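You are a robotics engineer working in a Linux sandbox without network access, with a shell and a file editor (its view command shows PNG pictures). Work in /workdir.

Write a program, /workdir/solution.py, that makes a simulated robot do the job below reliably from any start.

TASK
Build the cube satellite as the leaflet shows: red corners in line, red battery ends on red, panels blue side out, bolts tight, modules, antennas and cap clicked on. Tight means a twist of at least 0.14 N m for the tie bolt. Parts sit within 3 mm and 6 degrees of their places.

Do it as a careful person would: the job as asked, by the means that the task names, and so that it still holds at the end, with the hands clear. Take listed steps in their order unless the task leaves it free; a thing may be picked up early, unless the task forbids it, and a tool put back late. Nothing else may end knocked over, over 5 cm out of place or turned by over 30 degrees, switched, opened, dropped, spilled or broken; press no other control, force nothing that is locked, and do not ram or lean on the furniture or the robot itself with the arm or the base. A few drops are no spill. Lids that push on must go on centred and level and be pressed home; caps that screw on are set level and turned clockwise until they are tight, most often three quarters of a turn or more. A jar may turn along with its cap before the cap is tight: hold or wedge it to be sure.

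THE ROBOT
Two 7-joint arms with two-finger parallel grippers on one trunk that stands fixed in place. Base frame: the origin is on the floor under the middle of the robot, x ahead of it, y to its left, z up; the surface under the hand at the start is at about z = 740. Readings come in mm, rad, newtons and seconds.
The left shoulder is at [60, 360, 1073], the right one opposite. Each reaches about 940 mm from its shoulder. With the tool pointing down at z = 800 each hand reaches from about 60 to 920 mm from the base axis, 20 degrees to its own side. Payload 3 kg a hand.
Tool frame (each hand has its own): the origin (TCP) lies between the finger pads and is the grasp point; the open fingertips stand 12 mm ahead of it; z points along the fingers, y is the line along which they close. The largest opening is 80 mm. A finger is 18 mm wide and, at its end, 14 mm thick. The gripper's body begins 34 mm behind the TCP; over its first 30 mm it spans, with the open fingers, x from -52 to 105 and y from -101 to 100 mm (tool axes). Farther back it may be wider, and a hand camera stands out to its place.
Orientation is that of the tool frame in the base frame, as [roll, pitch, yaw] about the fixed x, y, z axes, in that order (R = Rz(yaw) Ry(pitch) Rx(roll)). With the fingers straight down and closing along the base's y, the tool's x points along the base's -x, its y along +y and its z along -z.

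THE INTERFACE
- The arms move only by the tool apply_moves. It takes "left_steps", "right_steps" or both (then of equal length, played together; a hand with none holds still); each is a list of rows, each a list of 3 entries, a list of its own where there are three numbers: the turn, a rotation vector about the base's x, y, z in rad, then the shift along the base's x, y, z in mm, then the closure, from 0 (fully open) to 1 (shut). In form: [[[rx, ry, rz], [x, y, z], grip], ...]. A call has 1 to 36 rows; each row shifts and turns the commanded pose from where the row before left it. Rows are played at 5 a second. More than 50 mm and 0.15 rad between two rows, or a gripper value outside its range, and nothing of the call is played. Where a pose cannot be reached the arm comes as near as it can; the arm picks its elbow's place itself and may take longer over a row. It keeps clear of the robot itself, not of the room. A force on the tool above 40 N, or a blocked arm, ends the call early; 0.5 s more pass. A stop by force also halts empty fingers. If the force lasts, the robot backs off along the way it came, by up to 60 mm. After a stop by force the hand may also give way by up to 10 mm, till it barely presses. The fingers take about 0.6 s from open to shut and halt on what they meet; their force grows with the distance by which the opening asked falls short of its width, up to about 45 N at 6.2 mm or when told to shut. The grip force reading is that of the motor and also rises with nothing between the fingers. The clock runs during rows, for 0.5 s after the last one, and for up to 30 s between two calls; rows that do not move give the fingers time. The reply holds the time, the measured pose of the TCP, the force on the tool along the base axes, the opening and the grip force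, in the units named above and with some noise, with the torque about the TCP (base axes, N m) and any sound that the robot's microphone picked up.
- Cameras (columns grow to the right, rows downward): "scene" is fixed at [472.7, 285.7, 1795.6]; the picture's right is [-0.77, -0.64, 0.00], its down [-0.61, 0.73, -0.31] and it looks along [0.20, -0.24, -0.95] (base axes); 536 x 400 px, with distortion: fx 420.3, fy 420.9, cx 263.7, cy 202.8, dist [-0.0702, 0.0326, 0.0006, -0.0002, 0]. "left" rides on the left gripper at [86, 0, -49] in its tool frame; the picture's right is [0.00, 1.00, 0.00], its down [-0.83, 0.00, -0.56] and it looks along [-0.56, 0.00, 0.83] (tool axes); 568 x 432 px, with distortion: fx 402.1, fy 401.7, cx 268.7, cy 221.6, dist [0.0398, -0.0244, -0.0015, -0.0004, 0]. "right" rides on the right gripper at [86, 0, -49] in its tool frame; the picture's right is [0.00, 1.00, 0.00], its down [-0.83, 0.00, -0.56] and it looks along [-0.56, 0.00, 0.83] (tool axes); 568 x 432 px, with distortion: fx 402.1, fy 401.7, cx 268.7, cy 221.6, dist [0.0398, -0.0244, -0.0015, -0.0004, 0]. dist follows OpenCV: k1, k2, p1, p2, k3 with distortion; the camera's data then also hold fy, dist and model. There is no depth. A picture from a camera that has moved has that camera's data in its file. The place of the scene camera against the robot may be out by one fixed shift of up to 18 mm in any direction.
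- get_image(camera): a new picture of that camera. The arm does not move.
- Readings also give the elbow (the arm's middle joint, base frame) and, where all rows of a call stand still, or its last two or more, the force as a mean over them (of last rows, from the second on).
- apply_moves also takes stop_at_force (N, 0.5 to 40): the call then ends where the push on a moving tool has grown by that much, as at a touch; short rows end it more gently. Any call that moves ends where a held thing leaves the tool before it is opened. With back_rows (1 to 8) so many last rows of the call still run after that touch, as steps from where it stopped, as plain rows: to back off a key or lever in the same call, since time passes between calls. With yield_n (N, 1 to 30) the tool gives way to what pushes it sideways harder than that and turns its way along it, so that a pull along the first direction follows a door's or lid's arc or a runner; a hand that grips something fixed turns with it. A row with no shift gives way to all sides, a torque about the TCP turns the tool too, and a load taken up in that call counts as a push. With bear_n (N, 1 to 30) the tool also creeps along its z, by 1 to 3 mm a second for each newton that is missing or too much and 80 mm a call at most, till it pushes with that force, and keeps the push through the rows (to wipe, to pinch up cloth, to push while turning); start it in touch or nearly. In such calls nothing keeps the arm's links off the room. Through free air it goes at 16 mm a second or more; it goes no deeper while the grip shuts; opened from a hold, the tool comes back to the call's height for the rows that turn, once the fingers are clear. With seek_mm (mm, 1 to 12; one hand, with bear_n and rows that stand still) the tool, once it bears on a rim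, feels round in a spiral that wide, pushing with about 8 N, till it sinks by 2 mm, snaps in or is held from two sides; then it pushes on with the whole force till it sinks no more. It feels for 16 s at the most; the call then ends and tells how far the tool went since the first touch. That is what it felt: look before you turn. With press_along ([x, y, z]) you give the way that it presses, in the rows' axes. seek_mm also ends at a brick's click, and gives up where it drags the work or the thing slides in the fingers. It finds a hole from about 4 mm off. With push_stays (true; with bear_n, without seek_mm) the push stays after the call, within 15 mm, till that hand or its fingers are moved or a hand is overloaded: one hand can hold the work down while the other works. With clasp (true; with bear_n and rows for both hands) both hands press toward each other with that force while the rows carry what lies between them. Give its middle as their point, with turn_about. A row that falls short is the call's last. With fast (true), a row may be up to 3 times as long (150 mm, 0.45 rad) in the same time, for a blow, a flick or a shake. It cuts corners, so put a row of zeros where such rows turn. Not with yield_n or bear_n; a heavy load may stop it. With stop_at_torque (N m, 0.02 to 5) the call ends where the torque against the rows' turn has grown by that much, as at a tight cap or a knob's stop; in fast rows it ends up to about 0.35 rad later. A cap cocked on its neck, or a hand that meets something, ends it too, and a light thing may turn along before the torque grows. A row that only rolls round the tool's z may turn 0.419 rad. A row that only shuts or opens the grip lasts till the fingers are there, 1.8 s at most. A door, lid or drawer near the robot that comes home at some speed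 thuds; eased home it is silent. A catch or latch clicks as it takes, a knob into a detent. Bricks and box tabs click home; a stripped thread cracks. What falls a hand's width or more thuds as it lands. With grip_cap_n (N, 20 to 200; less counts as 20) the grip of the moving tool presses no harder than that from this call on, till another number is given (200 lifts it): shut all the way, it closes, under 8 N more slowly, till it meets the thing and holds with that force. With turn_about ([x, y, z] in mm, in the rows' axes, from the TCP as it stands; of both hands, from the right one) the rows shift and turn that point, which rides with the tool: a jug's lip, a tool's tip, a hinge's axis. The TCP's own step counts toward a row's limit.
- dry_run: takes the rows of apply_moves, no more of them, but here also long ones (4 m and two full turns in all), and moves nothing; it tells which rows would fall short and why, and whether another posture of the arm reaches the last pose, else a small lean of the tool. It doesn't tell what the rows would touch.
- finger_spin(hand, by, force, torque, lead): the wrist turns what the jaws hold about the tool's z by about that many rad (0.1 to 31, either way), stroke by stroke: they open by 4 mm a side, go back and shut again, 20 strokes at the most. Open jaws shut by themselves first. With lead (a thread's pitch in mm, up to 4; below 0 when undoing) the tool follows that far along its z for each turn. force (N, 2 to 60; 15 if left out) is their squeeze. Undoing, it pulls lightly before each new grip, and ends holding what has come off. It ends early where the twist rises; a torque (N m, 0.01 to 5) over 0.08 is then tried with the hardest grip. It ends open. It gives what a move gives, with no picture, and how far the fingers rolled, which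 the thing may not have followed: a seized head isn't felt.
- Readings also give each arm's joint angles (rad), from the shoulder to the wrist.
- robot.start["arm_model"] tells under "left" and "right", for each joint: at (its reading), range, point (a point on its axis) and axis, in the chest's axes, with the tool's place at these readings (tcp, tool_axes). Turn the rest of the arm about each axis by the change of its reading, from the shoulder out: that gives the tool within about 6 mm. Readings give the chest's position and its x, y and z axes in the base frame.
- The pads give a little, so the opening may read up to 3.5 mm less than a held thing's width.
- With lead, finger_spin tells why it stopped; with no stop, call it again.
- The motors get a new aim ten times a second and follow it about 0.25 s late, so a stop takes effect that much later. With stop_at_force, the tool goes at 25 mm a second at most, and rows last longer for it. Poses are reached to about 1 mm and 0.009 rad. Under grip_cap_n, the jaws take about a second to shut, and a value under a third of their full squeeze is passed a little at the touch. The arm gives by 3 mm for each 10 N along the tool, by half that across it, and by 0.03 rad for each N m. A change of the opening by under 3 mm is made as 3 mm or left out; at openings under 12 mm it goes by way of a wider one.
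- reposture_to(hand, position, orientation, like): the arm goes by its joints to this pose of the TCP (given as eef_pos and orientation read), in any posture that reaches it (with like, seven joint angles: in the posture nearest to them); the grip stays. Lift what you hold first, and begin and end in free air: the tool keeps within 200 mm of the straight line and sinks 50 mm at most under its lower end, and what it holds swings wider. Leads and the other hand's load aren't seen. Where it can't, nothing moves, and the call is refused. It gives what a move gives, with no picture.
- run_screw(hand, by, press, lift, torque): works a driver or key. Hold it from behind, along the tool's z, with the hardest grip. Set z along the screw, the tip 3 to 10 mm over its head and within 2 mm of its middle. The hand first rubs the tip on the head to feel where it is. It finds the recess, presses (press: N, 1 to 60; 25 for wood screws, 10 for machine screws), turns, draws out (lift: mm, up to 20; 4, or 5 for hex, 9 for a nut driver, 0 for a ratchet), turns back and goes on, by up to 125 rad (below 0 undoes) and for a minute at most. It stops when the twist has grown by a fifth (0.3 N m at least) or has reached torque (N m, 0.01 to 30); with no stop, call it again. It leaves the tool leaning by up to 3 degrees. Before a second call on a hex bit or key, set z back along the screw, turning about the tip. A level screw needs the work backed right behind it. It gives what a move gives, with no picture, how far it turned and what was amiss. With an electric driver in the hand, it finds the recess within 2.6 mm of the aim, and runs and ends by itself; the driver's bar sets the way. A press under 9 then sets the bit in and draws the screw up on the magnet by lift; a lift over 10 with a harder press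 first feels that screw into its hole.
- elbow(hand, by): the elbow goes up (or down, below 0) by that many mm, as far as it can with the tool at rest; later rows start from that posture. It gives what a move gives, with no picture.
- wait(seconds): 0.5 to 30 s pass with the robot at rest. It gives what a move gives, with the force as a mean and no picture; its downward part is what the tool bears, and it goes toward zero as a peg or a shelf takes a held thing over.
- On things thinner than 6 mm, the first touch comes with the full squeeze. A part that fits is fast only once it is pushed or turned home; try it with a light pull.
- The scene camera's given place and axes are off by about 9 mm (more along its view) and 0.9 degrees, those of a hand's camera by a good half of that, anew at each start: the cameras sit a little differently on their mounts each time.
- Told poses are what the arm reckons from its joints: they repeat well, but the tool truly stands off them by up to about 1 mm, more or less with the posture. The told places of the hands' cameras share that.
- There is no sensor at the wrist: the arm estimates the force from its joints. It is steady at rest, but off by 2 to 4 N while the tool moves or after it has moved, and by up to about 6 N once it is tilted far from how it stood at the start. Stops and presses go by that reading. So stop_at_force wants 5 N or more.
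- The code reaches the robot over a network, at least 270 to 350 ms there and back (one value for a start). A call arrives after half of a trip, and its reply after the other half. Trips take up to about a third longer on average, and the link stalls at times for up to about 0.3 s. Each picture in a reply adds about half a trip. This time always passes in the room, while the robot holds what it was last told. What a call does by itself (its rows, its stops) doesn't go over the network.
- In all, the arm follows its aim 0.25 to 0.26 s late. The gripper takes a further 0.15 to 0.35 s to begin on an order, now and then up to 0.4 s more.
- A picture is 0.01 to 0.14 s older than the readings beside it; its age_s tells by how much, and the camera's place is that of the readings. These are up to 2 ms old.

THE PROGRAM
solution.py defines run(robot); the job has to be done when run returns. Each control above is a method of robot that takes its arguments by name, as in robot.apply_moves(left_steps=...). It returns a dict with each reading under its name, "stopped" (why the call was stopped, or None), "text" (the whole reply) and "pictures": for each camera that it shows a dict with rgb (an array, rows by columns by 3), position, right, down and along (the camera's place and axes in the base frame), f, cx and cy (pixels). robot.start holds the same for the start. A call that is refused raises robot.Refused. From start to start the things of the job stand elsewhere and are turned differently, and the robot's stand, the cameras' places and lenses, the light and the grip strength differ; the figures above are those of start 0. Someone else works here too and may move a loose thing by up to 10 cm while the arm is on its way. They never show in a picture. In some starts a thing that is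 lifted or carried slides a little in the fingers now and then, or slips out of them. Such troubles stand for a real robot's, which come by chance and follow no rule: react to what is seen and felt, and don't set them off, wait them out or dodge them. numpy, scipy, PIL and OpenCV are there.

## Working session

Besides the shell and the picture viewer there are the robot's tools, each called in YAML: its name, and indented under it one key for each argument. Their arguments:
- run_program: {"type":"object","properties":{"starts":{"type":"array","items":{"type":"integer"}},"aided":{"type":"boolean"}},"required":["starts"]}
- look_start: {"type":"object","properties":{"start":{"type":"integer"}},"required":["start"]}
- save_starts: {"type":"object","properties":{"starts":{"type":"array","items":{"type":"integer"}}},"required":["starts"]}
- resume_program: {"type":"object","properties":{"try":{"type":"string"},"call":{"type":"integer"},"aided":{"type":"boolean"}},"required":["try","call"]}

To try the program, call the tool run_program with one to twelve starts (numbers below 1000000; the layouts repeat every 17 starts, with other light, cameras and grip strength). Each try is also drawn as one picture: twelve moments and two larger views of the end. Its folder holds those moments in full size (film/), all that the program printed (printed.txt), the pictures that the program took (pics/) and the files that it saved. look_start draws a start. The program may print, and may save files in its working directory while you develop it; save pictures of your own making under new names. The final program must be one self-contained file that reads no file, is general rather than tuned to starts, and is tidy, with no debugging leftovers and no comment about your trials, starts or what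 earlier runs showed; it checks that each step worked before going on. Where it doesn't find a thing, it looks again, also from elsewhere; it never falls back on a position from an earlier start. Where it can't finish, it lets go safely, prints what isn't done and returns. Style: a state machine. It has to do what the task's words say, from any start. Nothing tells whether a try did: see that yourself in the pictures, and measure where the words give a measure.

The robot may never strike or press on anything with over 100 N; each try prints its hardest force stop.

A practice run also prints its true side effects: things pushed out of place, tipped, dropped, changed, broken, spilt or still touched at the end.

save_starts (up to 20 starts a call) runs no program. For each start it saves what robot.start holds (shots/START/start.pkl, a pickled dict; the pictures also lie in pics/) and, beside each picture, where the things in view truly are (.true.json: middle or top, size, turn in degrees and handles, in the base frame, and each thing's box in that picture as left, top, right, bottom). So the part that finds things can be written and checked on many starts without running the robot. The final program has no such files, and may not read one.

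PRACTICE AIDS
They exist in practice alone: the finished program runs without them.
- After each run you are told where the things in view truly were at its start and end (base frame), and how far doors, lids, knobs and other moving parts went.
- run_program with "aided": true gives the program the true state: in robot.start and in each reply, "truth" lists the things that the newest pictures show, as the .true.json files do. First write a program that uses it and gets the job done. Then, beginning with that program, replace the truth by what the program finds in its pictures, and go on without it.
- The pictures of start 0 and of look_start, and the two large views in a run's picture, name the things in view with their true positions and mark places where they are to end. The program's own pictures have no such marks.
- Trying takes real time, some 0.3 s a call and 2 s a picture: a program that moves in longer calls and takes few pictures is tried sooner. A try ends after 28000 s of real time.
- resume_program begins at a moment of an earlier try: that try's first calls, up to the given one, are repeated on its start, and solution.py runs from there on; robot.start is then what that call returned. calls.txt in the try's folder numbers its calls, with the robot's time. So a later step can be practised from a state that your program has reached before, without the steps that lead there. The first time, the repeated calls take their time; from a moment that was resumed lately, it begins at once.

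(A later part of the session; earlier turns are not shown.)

```bash
cd /workdir; cat tmp/mock_all.txt | cut -c1-250; cut -c1-190 runs/023_start3/out.txt | grep -v "look" | head -330
```

```text
Stopped: the fingers met something above the cell
Not done: cell, green deck, orange module, blue deck, purple module, panel, panel, panel, panel, top plate, bolt, bolt, bolt, bolt, cap, antenna, antenna
t190 rt17 blocked  | mishaps ['cell:the fingers met something above the cell', 'cell:the fingers met something above the cell', 'cell:the fingers met something above the cell', 'cell:the fingers met something above the cell', 'cell:the fingers met so
1 1 undone ['green deck', 'blue deck', 'top plate', 'orange module', 'purple module', 'cell', 'panel', 'panel', 'panel', 'panel', 'bolt', 'bolt', 'bolt', 'bolt', 'cap', 'antenna', 'antenna'] ['COLLISION 22.4 at (650.8 -69.0 807.3 y-90 l-20)', 'COLLIS
The satellite is built.
t1028 rt41 blocked purple | mishaps None
2 2 undone [] []
The satellite is built.
t1035 rt41 blocked  | mishaps None
4 4 undone [] []
The satellite is built.
t1048 rt36 blocked  | mishaps None
5 5 undone [] []
Stopped: None
Not done: panel, panel, panel, top plate, bolt, bolt, bolt, bolt, cap, antenna, antenna
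t505 rt27 blocked panel,panel,panel,panel,panel,panel,panel,panel,panel,panel,panel,panel,panel,panel,panel,panel,panel,panel,panel,panel | mishaps None
6 6 undone ['top plate', 'panel', 'panel', 'panel', 'bolt', 'bolt', 'bolt', 'bolt', 'cap', 'antenna', 'antenna'] ['COLLISION 5.6 at (820.1 -215.6 830.3 y-90 l38)', 'COLLISION 6.0 at (820.2 -215.6 830.0 y-90 l38)', 'COLLISION 6.1 at (820.2 -216.3 829.
Stopped: no grip takes the antenna to its place
Not done: antenna
t1247 rt52 blocked antenna,antenna,antenna,antenna,antenna,antenna,antenna,antenna,antenna,antenna,antenna | mishaps ['antenna:no grip takes the antenna to its place', 'antenna:no grip takes the antenna to its place', 'antenna:no grip takes the anten
7 7 undone ['antenna'] ['antenna lies at (704.5 -262.3 746.7 y48.0 t90.0)']
Stopped: the antenna is not in sight
Not done: antenna, antenna
t1377 rt62 blocked antenna | mishaps ['antenna:the antenna is not in sight', 'antenna:the antenna is not in sight']
8 8 undone ['antenna', 'antenna'] ['antenna lies at (843.9 101.8 746.7 y-90.0 t90.0)', 'antenna lies at (837.2 118.0 746.7 y-60.0 t90.0)']
Stopped: no grip takes the orange module to its place
Not done: orange module, blue deck, purple module, panel, panel, panel, panel, top plate, bolt, bolt, bolt, bolt, cap, antenna, antenna
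t298 rt24 blocked  | mishaps ['orange module:no grip takes the orange module to its place', 'orange module:no grip takes the orange module to its place', 'orange module:no grip takes the orange module to its place', 'orange module:no grip takes the o
9 9 undone ['blue deck', 'top plate', 'orange module', 'purple module', 'panel', 'panel', 'panel', 'panel', 'bolt', 'bolt', 'bolt', 'bolt', 'cap', 'antenna', 'antenna'] []
Stopped: the purple module is not in sight
Not done: purple module, panel, panel, panel, panel, top plate, bolt, bolt, bolt, bolt, cap, antenna, antenna
t587 rt30 blocked  | mishaps ['purple module:the purple module is not in sight', 'purple module:the purple module is not in sight']
10 10 undone ['top plate', 'purple module', 'panel', 'panel', 'panel', 'panel', 'bolt', 'bolt', 'bolt', 'bolt', 'cap', 'antenna', 'antenna'] ['purple module lies at (738.9 101.1 740.0 y0.0 t0.0)']
Stopped: None
Not done: panel, panel, panel, top plate, bolt, bolt, bolt, bolt, cap, antenna, antenna
t505 rt29 blocked orange,panel,panel,panel,panel,panel,panel,panel,panel,panel,panel,panel,panel,panel,panel,panel,panel,panel,panel,panel,panel | mishaps None
11 11 undone ['top plate', 'panel', 'panel', 'panel', 'bolt', 'bolt', 'bolt', 'bolt', 'cap', 'antenna', 'antenna'] ['COLLISION 2.7 at (817.6 -223.5 833.2 y-90 l38)', 'COLLISION 2.7 at (817.9 -223.4 833.3 y-90 l38)', 'COLLISION 1.7 at (817.9 -223.1 83
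Stopped: the fingers met something above the cell
Not done: cell, green deck, orange module, blue deck, purple module, panel, panel, panel, panel, top plate, bolt, bolt, bolt, bolt, cap, antenna, antenna
t188 rt16 blocked  | mishaps ['cell:the fingers met something above the cell', 'cell:the fingers met something above the cell', 'cell:the fingers met something above the cell', 'cell:the fingers met something above the cell', 'cell:the fingers met so
12 12 undone ['green deck', 'blue deck', 'top plate', 'orange module', 'purple module', 'cell', 'panel', 'panel', 'panel', 'panel', 'bolt', 'bolt', 'bolt', 'bolt', 'cap', 'antenna', 'antenna'] ['COLLISION 22.7 at (651.1 -69.0 807.0 y-90 l-20)', 'COLL
The satellite is built.
t1032 rt38 blocked  | mishaps None
13 13 undone [] []
Stopped: no grip takes the orange module to its place
Not done: orange module, blue deck, purple module, panel, panel, panel, panel, top plate, bolt, bolt, bolt, bolt, cap, antenna, antenna
t354 rt40 blocked orange,orange,orange,orange,orange,orange | mishaps ['orange module:no grip takes the orange module to its place', 'orange module:no grip takes the orange module to its place', 'orange module:no grip takes the orange module to its p
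14 14 undone ['blue deck', 'top plate', 'orange module', 'purple module', 'panel', 'panel', 'panel', 'panel', 'bolt', 'bolt', 'bolt', 'bolt', 'cap', 'antenna', 'antenna'] ['orange module lies at (742.7 100.9 799.0 y0.0 t0.0)']
The satellite is built.
t1064 rt39 blocked  | mishaps ['panel:the panel is not where it was']
15 15 undone [] []
The satellite is built.
t1071 rt42 blocked  | mishaps None
16 16 undone [] ['orange module lies at (742.7 100.4 799.0 y0.0 t0.0)']
FIND_JIG t0 cpu1 rt1 tries 0 
    [0] search jig (774.6 103.7 769.3 y-0.1 t0.0) e0.95 c0.69 n420 0.9s
    [0] search jig (1098.6 121.9 750.9 y90.3 t2.6) e0.52 c0.22 n262 0.9s
CALIBRATE t0 cpu2 rt3 tries 0 
      #2 r n15 (399.1 -520.1 1003.4 y0 l-0) gap 80.1 gf 0 F [-1, 1, 1]
      #3 l n13 (762.1 84.9 917.5 y60 l10) gap 80.1 gf 0 F [1, -1, 0]
    [1] search jig (769.9 105.2 769.3 y0.0 t0.5) e0.92 c0.75 n398 0.2s
      #5 l n10 (659.3 61.5 939.6 y20 l-12) gap 80.1 gf 0 F [1, 0, -1]
    [3] search jig (771.5 104.1 770.0 y-0.2 t0.2) e0.87 c0.75 n448 0.7s
    [3] search jig (1117.9 81.7 745.5 y3.1 t1.5) e0.43 c0.23 n328 0.7s
      #7 l n10 (762.4 108.2 909.0 y-20 l12) gap 80.1 gf 0 F [1, 0, -1]
    [5] search jig (776.3 101.7 768.0 y-0.2 t0.6) e0.95 c0.77 n398 0.2s
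      #9 l n10 (712.1 208.7 938.7 y-60 l-12) gap 80.1 gf 0 F [2, -2, -1]
    [7] search jig (774.8 99.9 769.9 y0.0 t0.4) e0.87 c0.59 n447 0.5s
    [7] search jig (1151.0 -141.3 761.6 y51.0 t3.1) e0.44 c0.45 n223 0.5s
      #11 l n10 (777.1 125.4 917.4 y-100 l10) gap 80.1 gf 0 F [-1, 1, -2]
    [9] search jig (773.4 95.4 769.0 y-0.1 t0.1) e0.86 c0.62 n401 0.2s
      #13 l n21 (400.2 520.6 1003.2 y0 l0) gap 80.1 gf 0 F [1, 0, -2]
      #14 r n23 (735.2 -16.1 939.5 y73 l-12) gap 80.1 gf 0 F [-1, 1, 2]
    [11] search jig (766.5 100.5 759.5 y0.4 t0.5) e0.94 c0.55 n400 0.7s
    [11] search jig (794.0 462.8 747.2 y-15.5 t0.6) e0.52 c0.35 n410 0.7s
      #16 r n9 (726.4 71.7 900.9 y33 l-4) gap 80.1 gf 0 F [0, 0, 2]
    [13] search jig (767.4 101.3 759.3 y0.2 t0.5) e0.94 c0.70 n448 0.3s
    [13] search jig (1043.0 150.5 772.2 y93.6 t0.7) e0.65 c0.18 n168 0.3s
      #18 r n9 (649.5 114.9 941.0 y-7 l-12) gap 80.1 gf 0 F [-1, 0, 2]
    [15] search jig (770.7 103.3 758.5 y0.1 t0.5) e0.95 c0.77 n407 0.9s
    [15] search jig (1255.3 301.7 748.6 y125.2 t3.2) e0.46 c0.46 n190 0.9s
  mount left [ 2.52 -3.61  6.3 ] [ 2.96  0.65 -3.38] jig (769.9 99.9 762.9 y-0.7 t0.0)
  mount right [-2.81  0.2  -5.03] [  7.73 -12.41  10.44] jig (769.9 99.9 762.9 y-0.7 t0.0)
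SURVEY t42 cpu6 rt44 tries 0 
      #20 r n11 (600.5 -145.9 956.6 y21 l10) gap 80.1 gf 0 F [0, 0, 2]
    [17] search cradle+ (630.8 -69.7 740.8 y-0.2 t89.8) e0.75 c0.87 n303 0.3s
    [17] search cradle+ (631.2 -69.2 739.8 y-0.3 t90.2) e0.73 c0.88 n303 0.3s
    [22] search bolt block+ (731.2 -116.8 740.3 y179.5 t0.2) e0.90 c1.00 n323 0.5s
    [22] search bolt block+ (730.7 -116.8 740.6 y179.3 t0.2) e0.89 c1.00 n318 0.5s
    [31] search antenna stand+ (729.8 -267.1 739.6 y-1.2 t0.3) e0.90 c0.90 n183 0.6s
    [31] search antenna stand+ (729.6 -267.0 739.9 y179.0 t0.2) e0.89 c0.90 n185 0.6s
    [36] search panel rack+ (822.1 -177.6 739.7 y-10.4 t0.1) e0.44 c0.84 n347 0.9s
    [36] search panel rack+ (818.4 -177.6 740.1 y-9.4 t0.0) e0.39 c0.82 n353 0.9s
    [41] search orange module (654.1 -170.7 739.6 y27.6 t0.2) e0.98 c0.88 n131 0.1s
    [42] search purple module (598.1 -178.6 740.1 y1.9 t0.0) e1.00 c0.49 n118 0.1s
    [43] search cap (639.4 -313.6 740.0 y-7.0 t0.0) e0.88 c1.00 n66 0.3s
    [43] search cap (649.3 -85.5 741.2 y-148.6 t0.1) e0.73 c0.11 n33 0.3s
      #22 r n10 (596.9 -366.2 956.5 y-1 l10) gap 80.1 gf 0 F [0, 1, 1]
    [49] search cap (642.2 -313.7 740.7 y-70.4 t0.2) e0.99 c1.00 n86 0.1s
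      #24 r n9 (787.4 -366.1 956.1 y-1 l10) gap 80.1 gf 0 F [0, -1, 0]
    [50] search panel rack+ (847.7 -170.6 739.9 y-0.3 t0.2) e0.71 c0.97 n607 0.7s
    [50] search panel rack+ (848.2 -170.3 739.9 y-0.5 t0.2) e0.69 c0.98 n605 0.7s
    [53] search blue deck (912.4 -170.0 740.1 y117.2 t0.2) e0.44 c0.15 n298 0.2s
      #26 r n10 (761.1 -150.0 946.4 y16 l2) gap 80.1 gf 0 F [-1, 2, 0]
    [55] search panel rack+ (843.8 -170.4 740.1 y-0.6 t0.4) e0.81 c0.98 n1127 1.7s
    [55] search panel rack+ (843.9 -170.4 739.9 y-0.7 t0.4) e0.80 c0.98 n1127 1.7s
    [67] search top plate (988.3 118.0 739.8 y-129.7 t0.2) e0.49 c0.25 n69 0.4s
    [67] search top plate (1052.4 -103.2 740.4 y-84.4 t0.1) e0.40 c0.28 n329 0.4s
      #28 r n20 (401.5 -520.2 1002.8 y0 l-0) gap 80.1 gf 0 F [-1, 1, 1]
      #29 l n17 (607.8 150.5 965.8 y-22 l10) gap 80.1 gf 0 F [1, 1, -2]
    [68] search yellow deck (620.2 250.7 739.9 y10.5 t0.0) e0.80 c0.93 n795 0.3s
    [70] search blue deck (809.0 291.2 738.9 y-21.2 t0.2) e0.86 c0.81 n443 0.2s
    [71] search top plate (624.1 256.8 740.5 y100.7 t0.2) e0.48 c0.55 n246 0.5s
    [71] search top plate (620.7 256.2 740.6 y-169.5 t0.2) e0.43 c0.63 n248 0.5s
      #31 l n10 (603.3 373.3 965.4 y1 l10) gap 80.1 gf 0 F [0, 0, 0]
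    [72] search green deck (643.2 448.6 739.8 y-12.5 t0.1) e0.88 c0.94 n675 0.3s
    [73] search blue deck (808.3 290.2 739.3 y-21.2 t0.3) e0.86 c0.89 n488 0.2s
    [74] search top plate (800.5 467.9 740.6 y-15.6 t0.2) e0.94 c0.41 n390 0.9s
    [74] search top plate (624.1 246.3 740.5 y-173.7 t0.2) e0.37 c0.44 n235 0.9s
   jig (769.9 99.9 762.9 y-0.7 t0.0)
   cradle (630.8 -69.7 740.8 y-0.2 t0.2)
   bolt block (731.2 -116.8 740.3 y179.5 t0.2)
   antenna stand (729.8 -267.1 739.6 y-1.2 t0.3)
   panel rack (843.8 -170.4 740.1 y-0.6 t0.4)
   yellow deck (620.2 250.7 739.9 y10.5 t0.0)
   green deck (643.2 448.6 739.8 y-12.5 t0.1)
   blue deck (808.3 290.2 739.3 y-21.2 t0.3)
   top plate (800.5 467.9 740.6 y-15.6 t0.2)
   orange module (654.1 -170.7 739.6 y27.6 t0.2)
   purple module (598.1 -178.6 740.1 y1.9 t0.0)
   cell (609.8 -69.5 755.8 y-0.2 t89.8)
   cell (651.8 -69.7 755.8 y-0.2 t89.8)
   panel (820.3 -124.2 744.0 y-0.6 t0.4)
   panel (819.2 -216.2 743.9 y-0.6 t0.4)
   panel (868.3 -124.7 744.3 y-0.6 t0.4)
   panel (867.2 -216.7 744.2 y-0.6 t0.4)
   bolt (730.6 -182.8 744.0 y179.5 t0.2)
   bolt (731.0 -138.8 744.2 y179.5 t0.2)
   bolt (731.3 -94.8 744.3 y179.5 t0.2)
   bolt (731.7 -50.8 744.5 y179.5 t0.2)
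   cap (642.2 -313.7 740.7 y-70.4 t0.2)
   antenna (730.2 -247.1 743.5 y-1.2 t0.3)
   antenna (729.4 -287.1 743.7 y-1.2 t0.3)
CHOOSE t77 cpu15 rt80 tries 0 
  plan yellow deck (620.2 250.7 739.9 y10.5 t0.0) left cost 0.3 w 11.8 pick (620.2 250.7 758.4 y-79 l-0) put (769.9 99.9 781.4 y-91 l0) to (769.9 99.9 762.9 y-0.7 t0.0) FINAL
APPROACH t77 cpu15 rt80 tries 0 yellow deck
      #34 l n14 (620.2 249.6 803.9 y-80 l0) gap 27.7 gf 0 F [0, 1, 0]
    [75] track yellow deck (619.3 249.6 740.2 y10.6 t0.1) e0.63 c0.77 n638 d[-0.9 -1.1  0.3] 0.1s
  truth [619.0, 250.0, 757.0] -80.0 0 mine [619.3 249.6 756.2]
PICK t84 cpu16 rt85 tries 0 yellow deck
      #36 l n2 (619.1 249.4 795.5 y-80 l0) gap 27.7 gf 0 F [1, 1, 0]
      #37 l n9 f7 (619.8 249.3 759.3 y-80 l0) gap 27.7 gf 0 F [0, 0, 2]
      #38 l n3 (619.8 249.3 759.3 y-80 l0) gap 11.8 gf 22 F [0, 0, 3]
      #39 l n2 (619.3 249.5 767.5 y-80 l0) gap 11.8 gf 22 F [-1, 0, -3]
  held (618.8 249.8 748.4 y10.6 t0.0) in hand [ 0.37 -0.44  3.07] feeler 0
CARRY t91 cpu16 rt90 tries 0 yellow deck
      #40 l n10 (770.0 99.8 796.0 y-90 l1) gap 11.8 gf 22 F [0, 1, -2]
ALIGN t94 cpu16 rt93 tries 0 yellow deck
    [76] track yellow deck (770.0 100.3 777.1 y-0.4 t0.7) e0.60 c0.77 n296 d[ 0.1 -0.3  0.4] 0.1s
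    [77] track jig (770.1 99.6 762.7 y0.0 t0.1) e0.68 c0.35 n169 d[ 0.2 -0.3 -0.2] 0.0s
  held (769.8 100.0 777.4 y-0.3 t0.7) in hand [ 0.1  -0.38  2.63] feeler 0
  truth [770.0, 100.0, 793.0] -91.0 0 mine [769.6  99.9 793.4]
LOWER t94 cpu16 rt94 tries 0 yellow deck
      #42 l n2 (770.8 99.7 788.9 y-90 l-0) gap 11.8 gf 22 F [0, -1, -2]
      #43 l n3 (770.8 99.6 789.4 y-90 l-0) gap 11.8 gf 22 F [0, 0, -2]
      #44 l n8 f6 (770.7 99.5 781.2 y-90 l-0) gap 11.8 gf 22 F [-1, 0, 2] stopped in row 8 (left hand): the force on the tool changed by as much as was asked; the commanded pose now lies on 
  lowered in h -0.1
RELEASE t99 cpu16 rt100 tries 0 yellow deck
      #45 l n3 (770.7 99.5 781.2 y-90 l-0) gap 27.7 gf 0 F [0, 1, 1]
      #46 l n4 (770.5 99.5 796.3 y-90 l-0) gap 27.7 gf 0 F [0, -1, -2]
      #47 l n3 (770.8 99.5 826.2 y-90 l-0) gap 27.7 gf 0 F [2, 1, -2]
CHECK t104 cpu16 rt103 tries 0 yellow deck
    [82] track yellow deck (770.4 99.6 762.1 y0.2 t0.2) e0.64 c0.78 n648 d[ 0.  0. -0.] 0.1s
  rests (770.4 99.6 762.2 y0.2 t0.1) vs seat [ 0.2  0.  -0.5] 0.2 fast False
  truth [770.0, 100.0, 779.0] -90.0 0 mine [770.3  99.6 778.2]
CHOOSE t104 cpu16 rt105 tries 0.5 yellow deck
ACCEPT t104 cpu16 rt105 tries 0.5 yellow deck
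CHOOSE t104 cpu16 rt105 tries 0 yellow deck
  plan cell (609.8 -69.5 755.8 y-0.2 t89.8) left cost 2.1 w 18 pick (609.8 -69.5 760.3 y-90 l-0) put (801.4 99.7 788.7 y-90 l-0) to (799.9 99.7 774.7 y0.2 t90.0) FINAL
APPROACH t104 cpu16 rt105 tries 0 cell
      #50 l n12 (609.4 -69.1 805.4 y-90 l-0) gap 30.8 gf 0 F [0, 1, -3]
    [83] track cell (609.4 -70.8 755.5 y0.3 t91.0) e0.90 c0.84 n111 d[-0.4 -1.3 -0.3] 0.1s
  truth [609.0, -70.0, 755.0] -90.0 0 mine [609.4 -70.4 755.5]
PICK t108 cpu16 rt109 tries 0 cell
      #52 l n2 (609.6 -71.0 797.0 y-90 l1) gap 30.8 gf 0 F [0, -1, 0]
      #53 l n9 f7 (610.2 -71.0 760.1 y-90 l1) gap 30.8 gf 0 F [0, 0, 1]
      #54 l n3 (610.2 -71.0 760.3 y-90 l1) gap 17.1 gf 22 F [0, 0, 1]
      #55 l n2 (610.2 -70.6 768.1 y-89 l1) gap 17.1 gf 22 F [1, 0, -2]
  held (609.4 -70.4 763.3 y0.4 t91.0) in hand [ 0.48 -0.82  4.83] feeler 0
CARRY t116 cpu16 rt114 tries 0 cell
      #56 l n14 (802.1 99.6 802.0 y-90 l0) gap 17.1 gf 22 F [0, -1, 1]
ALIGN t119 cpu16 rt117 tries 0 cell
    [84] track cell (801.3 98.7 798.7 y0.1 t88.0) e0.90 c0.98 n41 d[ 0.3 -0.5  1.5] 0.1s
    [85] track yellow deck (770.2 99.3 762.1 y0.1 t0.0) e0.56 c0.77 n306 d[-0.1 -0.3 -0.6] 0.1s
  held (801.6 99.2 798.7 y0.1 t87.9) in hand [-0.02 -0.52  3.3 ] feeler 0
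  truth [802.0, 99.0, 797.0] -90.0 1 mine [801.6  99.6 798.7]
LOWER t119 cpu17 rt119 tries 0 cell
      #58 l n2 (801.4 99.0 795.5 y-90 l2) gap 17.1 gf 21 F [0, 1, -2]
      #59 l n3 (802.1 100.1 793.6 y-90 l2) gap 17.1 gf 22 F [-1, 0, -2]
      #60 l n3 (802.0 99.0 794.5 y-90 l2) gap 17.1 gf 22 F [0, 0, -2]
      #61 l n3 (801.4 99.9 794.8 y-90 l2) gap 17.1 gf 22 F [1, 1, -1]
      #62 l n7 f6 (802.2 99.4 787.1 y-90 l2) gap 17.1 gf 22 F [-2, 1, 1]
  lowered in h 9.7
RELEASE t128 cpu17 rt126 tries 0 cell
      #63 l n3 (801.9 100.3 786.2 y-90 l2) gap 21.3 gf 0 F [0, 0, -1]
      #64 l n4 (801.9 100.0 801.3 y-90 l2) gap 21.3 gf 0 F [2, -2, -3]
      #65 l n3 (801.8 100.4 831.3 y-90 l2) gap 21.3 gf 0 F [0, -1, -2]
CHECK t132 cpu17 rt132 tries 0 cell
    [93] track cell (798.9 99.0 773.6 y0.3 t90.5) e0.90 c0.89 n100 d[-0.  -0.1 -0. ] 0.1s
  rests (798.9 99.2 773.7 y0.2 t90.1) vs seat [-0.8 -0.2 -0.5] 0.1 fast False
  truth [799.0, 100.0, 774.0] -90.0 20 mine [798.9  99.5 773.7]
CHOOSE t132 cpu17 rt134 tries 0.5 cell
ACCEPT t132 cpu17 rt134 tries 0.5 cell
CHOOSE t132 cpu17 rt134 tries 0 cell
  plan cell (651.8 -69.7 755.8 y-0.2 t89.8) left cost 4.3 w 64 pick (651.8 -69.7 760.3 y-0 l-0) put (609.8 -69.5 760.3 y-0 l0) to (609.8 -69.5 755.8 y-0.2 t89.8) RELAY
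APPROACH t132 cpu17 rt134 tries 0 cell
      #68 l n16 (651.7 -69.0 805.5 y-0 l-0) gap 80.1 gf 0 F [0, 2, 0]
    [94] track cell (651.7 -69.1 755.7 y-1.7 t90.3) e0.86 c0.96 n94 d[-0.1  0.6 -0.2] 0.1s
  truth [651.0, -69.0, 755.0] -92.0 0 mine [651.7 -68.7 755.7]
PICK t138 cpu17 rt139 tries 0 cell
      #70 l n2 (651.7 -68.8 797.0 y-2 l1) gap 80.1 gf 0 F [0, 2, 0]
      #71 l n9 f7 (651.7 -69.1 760.4 y-2 l0) gap 80.1 gf 0 F [0, -1, 0]
      #72 l n3 (651.7 -69.0 760.3 y-2 l0) gap 64.4 gf 22 F [0, -1, 0]
      #73 l n2 (651.5 -69.1 768.7 y-2 l0) gap 64.4 gf 22 F [0, 0, -4]
  held (651.5 -69.2 764.1 y-1.7 t90.3) in hand [-0.03  0.24  4.65] feeler 0
CARRY t146 cpu17 rt144 tries 0 cell
      #74 l n6 (610.3 -68.9 774.5 y-0 l-0) gap 64.4 gf 22 F [1, 1, -1]
ALIGN t148 cpu17 rt146 tries 0 cell
    [95] track cell (610.3 -69.2 769.9 y-0.0 t89.7) e0.94 c0.73 n32 d[-0.  -0.1  0.3] 0.1s
    [96] track cradle (631.4 -70.2 742.0 y-0.1 t0.2) e0.57 c0.50 n91 d[ 0.6 -0.5  1.2] 0.0s
  held (610.3 -69.1 770.1 y-0.0 t89.7) in hand [0.01 0.14 4.38] feeler 0
  truth [609.0, -69.0, 769.0] -90.0 1 mine [610.3 -68.8 770.1]
LOWER t148 cpu17 rt147 tries 0 cell
      #76 l n2 (610.4 -70.1 769.2 y-0 l-0) gap 64.4 gf 22 F [-1, 1, -1]
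      #77 l n8 f6 (610.7 -70.2 760.5 y-0 l-0) gap 64.4 gf 22 F [2, 0, 2]
      #78 l n2 f7 (610.8 -70.3 760.4 y-0 l-0) gap 64.4 gf 22 F [1, 0, 4]
  lowered in h -1.0
RELEASE t153 cpu17 rt151 tries 0 cell
      #79 l n3 (610.6 -70.2 760.4 y-0 l-0) gap 79.5 gf 0 F [1, -1, 0]
      #80 l n4 (610.2 -70.3 773.3 y-0 l-0) gap 79.5 gf 0 F [0, 1, -2]
      #81 l n3 (609.9 -70.0 803.1 y-0 l-0) gap 79.5 gf 0 F [0, 1, -2]
CHECK t158 cpu17 rt155 tries 0 cell
    [101] track cell (610.8 -70.7 755.7 y-0.7 t89.7) e0.90 c0.96 n92 d[ 0.5 -0.1 -0.5] 0.1s
  rests (610.8 -70.7 755.7 y-0.7 t89.7) vs seat [ 0.4 -0.6 -1.3] 0.6 fast False
  truth [610.0, -70.0, 755.0] -90.0 0 mine [610.8 -70.3 755.7]
CHOOSE t158 cpu17 rt156 tries 0.5 cell
  plan cell (610.8 -70.7 755.7 y-0.7 t89.7) left cost 1.8 w 18 pick (610.8 -70.7 760.2 y-91 l-0) put (739.2 99.2 788.1 y-90 l0) to (740.7 99.2 774.1 y0.1 t90.0) FINAL
APPROACH t158 cpu17 rt156 tries 0.5 cell
      #84 l n16 (611.4 -70.0 804.9 y-91 l-0) gap 29.4 gf 0 F [0, -1, -2]
    [102] track cell (609.8 -71.3 755.4 y-0.2 t90.9) e0.93 c0.83 n111 d[-0.9 -0.6 -0.4] 0.1s
  truth [610.0, -70.0, 755.0] -90.0 0 mine [609.8 -71.  755.4]
PICK t164 cpu18 rt161 tries 0.5 cell
      #86 l n2 (610.1 -71.0 796.3 y-91 l1) gap 29.4 gf 0 F [0, 0, 0]
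      #87 l n9 f7 (610.4 -70.9 759.9 y-91 l1) gap 29.4 gf 0 F [0, 0, 0]
      #88 l n3 (610.3 -71.0 759.8 y-90 l1) gap 17.1 gf 22 F [0, -1, -1]
      #89 l n2 (610.4 -71.3 767.8 y-90 l1) gap 17.1 gf 22 F [0, 0, -2]
  held (609.9 -71.6 763.4 y-0.2 t90.9) in hand [-0.04 -0.46  4.41] feeler 0
CARRY t171 cpu18 rt165 tries 0.5 cell
      #90 l n13 (740.1 100.0 801.6 y-90 l-0) gap 17.1 gf 22 F [1, 1, -2]
ALIGN t174 cpu18 rt167 tries 0.5 cell
    [103] track cell (739.3 99.5 797.7 y-0.1 t88.7) e0.85 c0.97 n33 d[-0.1 -0.1  0.9] 0.1s
    [104] track yellow deck (770.5 99.1 762.1 y0.2 t0.1) e0.68 c0.85 n244 d[ 0.3 -0.2 -0.1] 0.1s
  held (739.5 99.5 798.1 y-0.1 t88.7) in hand [-0.16 -0.55  3.54] feeler 0
  truth [740.0, 101.0, 797.0] -90.0 1 mine [739.5  99.8 798.1]
LOWER t174 cpu18 rt169 tries 0.5 cell
      #92 l n2 (740.0 100.0 794.5 y-89 l1) gap 17.1 gf 22 F [-1, 0, -1]
      #93 l n3 (739.7 99.4 794.6 y-89 l1) gap 17.1 gf 22 F [0, -1, 0]
      #94 l n3 (740.3 99.3 794.2 y-89 l1) gap 17.1 gf 22 F [1, -1, 0]
      #95 l n6 f6 (740.6 99.6 787.3 y-89 l1) gap 17.1 gf 22 F [0, 0, 0]
  lowered in h 9.7
RELEASE t181 cpu18 rt174 tries 0.5 cell
      #96 l n3 (740.2 99.4 787.1 y-89 l1) gap 19.0 gf 0 F [0, 1, 0]
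      #97 l n4 (740.1 99.1 801.8 y-89 l1) gap 19.0 gf 0 F [0, 0, -3]
      #98 l n3 (740.3 99.1 831.9 y-89 l1) gap 19.0 gf 0 F [0, -1, -2]
CHECK t186 cpu18 rt179 tries 0.5 cell
    [112] track cell (741.3 98.2 774.0 y0.2 t90.6) e0.96 c0.91 n103 d[ 0.  -0.2 -0. ] 0.1s
  rests (741.3 98.2 774.0 y0.2 t90.6) vs seat [ 0.4 -0.8 -0. ] 0.6 fast False
  truth [741.0, 99.0, 774.0] -90.0 0 mine [741.3  98.6 774. ]
CHOOSE t186 cpu18 rt180 tries 1 cell
ACCEPT t186 cpu18 rt180 tries 1 cell
CHOOSE t186 cpu18 rt180 tries 0 cell
  plan green deck (643.2 448.6 739.8 y-12.5 t0.1) left cost 0.3 w 36 pick (655.8 445.8 763.8 y-12 l-0) put (783.4 99.1 814.1 y0 l-0) to (770.4 99.1 790.1 y0.2 t0.1) FINAL
APPROACH t186 cpu18 rt180 tries 0 green deck
      #101 l n14 (655.9 446.6 809.7 y-13 l-0) gap 40.0 gf 0 F [1, -1, -2]
    [113] track green deck (643.6 448.1 740.3 y-12.5 t0.1) e0.78 c0.80 n594 d[ 0.4 -0.5  0.5] 0.2s
  truth [643.0, 448.0, 757.0] -103.0 0 mine [643.6 448.1 756.3]
PICK t191 cpu18 rt184 tries 0 green deck
      #103 l n2 (656.8 444.9 801.7 y-13 l0) gap 40.0 gf 0 F [0, -1, -1]
      #104 l n9 f7 (656.5 445.2 764.0 y-12 l-0) gap 40.0 gf 0 F [-1, 1, -1]
      #105 l n3 (656.6 445.1 764.0 y-12 l-0) gap 35.8 gf 22 F [0, 0, 0]
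      #106 l n2 (656.5 444.9 772.2 y-12 l-0) gap 35.8 gf 22 F [-1, 2, -3]
  held (643.5 447.9 748.5 y-12.3 t0.1) in hand [13.38  0.15  7.71] feeler 0
CARRY t198 cpu18 rt190 tries 0 green deck
      #107 l n17 (784.5 99.4 826.7 y0 l-0) gap 35.8 gf 22 F [0, 1, -2]
ALIGN t203 cpu18 rt193 tries 0 green deck
    [114] track green deck (771.3 99.0 803.2 y-0.0 t0.4) e0.71 c0.91 n244 d[-0.1 -0.5  0.3] 0.1s
    [115] track yellow deck (771.7 98.9 761.6 y-0.2 t0.1) e0.52 c0.84 n224 d[ 1.2 -0.2 -0.4] 0.1s
  held (771.1 99.0 803.2 y-0.0 t0.4) in hand [13.3  -0.33  7.44] feeler 0
  truth [770.0, 99.0, 819.0] -90.0 0 mine [771.2  99.  819.2]
LOWER t203 cpu19 rt195 tries 0 green deck
      #109 l n2 (784.5 99.4 820.2 y0 l-1) gap 35.8 gf 23 F [0, 1, -1]
      #110 l n3 (785.5 99.4 820.8 y0 l-1) gap 35.8 gf 22 F [1, 1, -1]
      #111 l n3 (784.4 99.6 821.2 y0 l-1) gap 35.8 gf 22 F [0, 0, -2]
      #112 l n3 (785.4 99.3 820.3 y0 l-1) gap 35.8 gf 22 F [0, 0, -2]
      #113 l n8 f6 (784.7 99.8 814.1 y-0 l-0) gap 35.8 gf 21 F [1, 1, 0] stopped in row 6 (left hand): the force on the tool changed by as much as was asked; the commanded pose now lies on t
  lowered in h 0.9
RELEASE t211 cpu19 rt204 tries 0 green deck
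      #114 l n3 (785.4 99.6 814.0 y-0 l-0) gap 39.8 gf 0 F [1, 1, 0]
      #115 l n4 (785.2 99.4 829.3 y-0 l-0) gap 39.8 gf 0 F [0, 1, -1]
      #116 l n3 (784.9 99.2 859.4 y-0 l-0) gap 39.8 gf 0 F [0, -1, -2]
CHECK t216 cpu19 rt213 tries 0 green deck
    [119] track green deck (771.5 99.4 790.6 y-0.1 t0.1) e0.80 c0.88 n600 d[-0.  0.  0.] 0.1s
  rests (771.5 99.3 790.5 y-0.1 t0.1) vs seat [-0.1  0.4  0.9] 0.1 fast False
  truth [770.0, 99.0, 807.0] -90.0 0 mine [771.5  99.3 806.5]
CHOOSE t216 cpu19 rt214 tries 0.5 green deck
ACCEPT t216 cpu19 rt214 tries 0.5 green deck
CHOOSE t216 cpu19 rt214 tries 0 green deck
  plan orange module (654.1 -170.7 739.6 y27.6 t0.2) left cost 1.3 w 30 pick (651.2 -172.3 758.5 y28 l-20) put (742.3 99.4 814.1 y-0 l-20) to (745.5 99.4 793.1 y-0.1 t0.0) FINAL
APPROACH t216 cpu19 rt214 tries 0 orange module
      #119 l n15 (650.9 -172.6 803.5 y28 l-20) gap 43.7 gf 0 F [0, 0, -1]
    [120] track orange module (658.4 -169.1 739.7 y28.5 t0.2) e0.54 c0.63 n115 d[4.3 1.6 0.1] 0.1s
  !! MISHAP Mishap the orange module is not where it was
  truth [654.0, -171.0, 750.0] -62.0 0 mine [ 654.1 -170.7  749.8]
RECOVER t221 cpu19 rt218 tries 1 orange module
      #121 l n4 (650.8 -172.2 828.0 y28 l-20) gap 43.7 gf 0 F [0, -1, -2]
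CHOOSE t223 cpu19 rt220 tries 1 orange module
LOCATE t223 cpu19 rt220 tries 1 orange module
      #122 l n28 (398.3 519.4 1002.4 y-0 l-0) gap 43.7 gf 0 F [0, 0, -1]
      #123 r n17 (635.2 -175.2 902.6 y18 l12) gap 80.1 gf 0 F [-1, 2, 0]
      #125 r n12 (649.1 -189.1 902.5 y83 l12) gap 80.1 gf 0 F [0, 1, 1]
      #127 r n21 (643.6 -154.6 902.3 y-47 l12) gap 80.1 gf 0 F [0, 3, 2]
    [121] search orange module (654.0 -170.3 741.4 y27.8 t0.2) e0.91 c0.86 n395 0.4s
    [122] track orange module (653.8 -170.3 742.9 y27.7 t0.7) e0.99 c0.90 n395 d[-0.2 -0.   1.5] 0.2s
  rests (653.8 -170.3 742.9 y27.7 t0.7) vs seat [ -91.9 -269.8  -50.2] 27.8 fast False
  truth [654.0, -171.0, 750.0] -62.0 0 mine [ 653.7 -170.3  753.1]
CHOOSE t244 cpu20 rt234 tries 1 orange module
  plan orange module (653.8 -170.3 742.9 y27.7 t0.7) right cost 1.3 w 30 pick (650.7 -171.9 761.8 y28 l-21) put (742.3 99.4 814.1 y-0 l-20) to (745.5 99.4 793.1 y-0.1 t0.0) FINAL
APPROACH t244 cpu20 rt234 tries 1 orange module
      #130 r n15 (651.2 -172.0 806.3 y28 l-21) gap 44.0 gf 0 F [1, 0, 2]
    [123] track orange module (653.3 -170.4 742.7 y27.2 t0.7) e0.99 c0.69 n115 d[-0.5 -0.1 -0.2] 0.1s
  truth [654.0, -171.0, 750.0] -62.0 0 mine [ 653.1 -170.4  752.9]
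PICK t250 cpu20 rt239 tries 1 orange module
      #132 r n2 (650.1 -171.3 797.7 y27 l-21) gap 44.0 gf 0 F [2, 0, 1]
      #133 r n9 f7 (650.4 -171.3 761.4 y27 l-21) gap 44.0 gf 0 F [1, 2, 2]
      #134 r n3 (650.4 -171.3 761.4 y27 l-21) gap 29.4 gf 22 F [1, 2, 2]
      #135 r n2 (650.2 -171.7 769.3 y27 l-21) gap 29.4 gf 22 F [1, 0, 1]
  held (653.1 -170.8 750.6 y27.2 t0.7) in hand [ 0.38 -0.5   8.99] feeler 0
CARRY t257 cpu20 rt243 tries 1 orange module
      #136 r n17 (742.7 99.9 825.8 y0 l-20) gap 29.4 gf 22 F [2, 2, 1]
ALIGN t262 cpu20 rt247 tries 1 orange module
    [124] track orange module (743.3 100.4 806.7 y-0.3 t10.1) e0.90 c1.00 n60 d[-1.9  0.3 -1. ] 0.1s
    [125] track green deck (770.5 99.8 791.4 y-1.1 t0.4) e0.74 c0.82 n252 d[-1.   0.5  1.7] 0.1s
  held (743.6 99.7 806.1 y-0.2 t10.1) in hand [ 0.86 -0.27 10.02] feeler 0
  truth [746.0, 100.0, 816.0] -89.0 1 mine [745.3  99.6 816.1]
SET_ASIDE t262 cpu20 rt248 tries 1 orange module
GIVE_UP t262 cpu20 rt248 tries 2 orange module
      #138 r n7 (655.1 6.9 874.4 y0 l-20) gap 29.4 gf 22 F [1, 3, -1]
      #139 r n27 f6 (655.5 7.0 761.1 y0 l-20) gap 29.4 gf 22 F [-1, 3, 0] stopped in row 25 (right hand): the force on the tool changed by as much as was asked; the commanded pose now lies o
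      #140 r n3 (655.5 7.0 761.0 y0 l-20) gap 50.4 gf 0 F [-2, 3, -1]
      #141 r n6 (655.4 6.7 806.2 y0 l-20) gap 50.4 gf 0 F [0, 3, 1]
FINISH t274 cpu20 rt258 tries 2 orange module
      #142 r n23 (399.2 -520.3 1003.4 y0 l0) gap 50.4 gf 0 F [-2, 2, 2]
```

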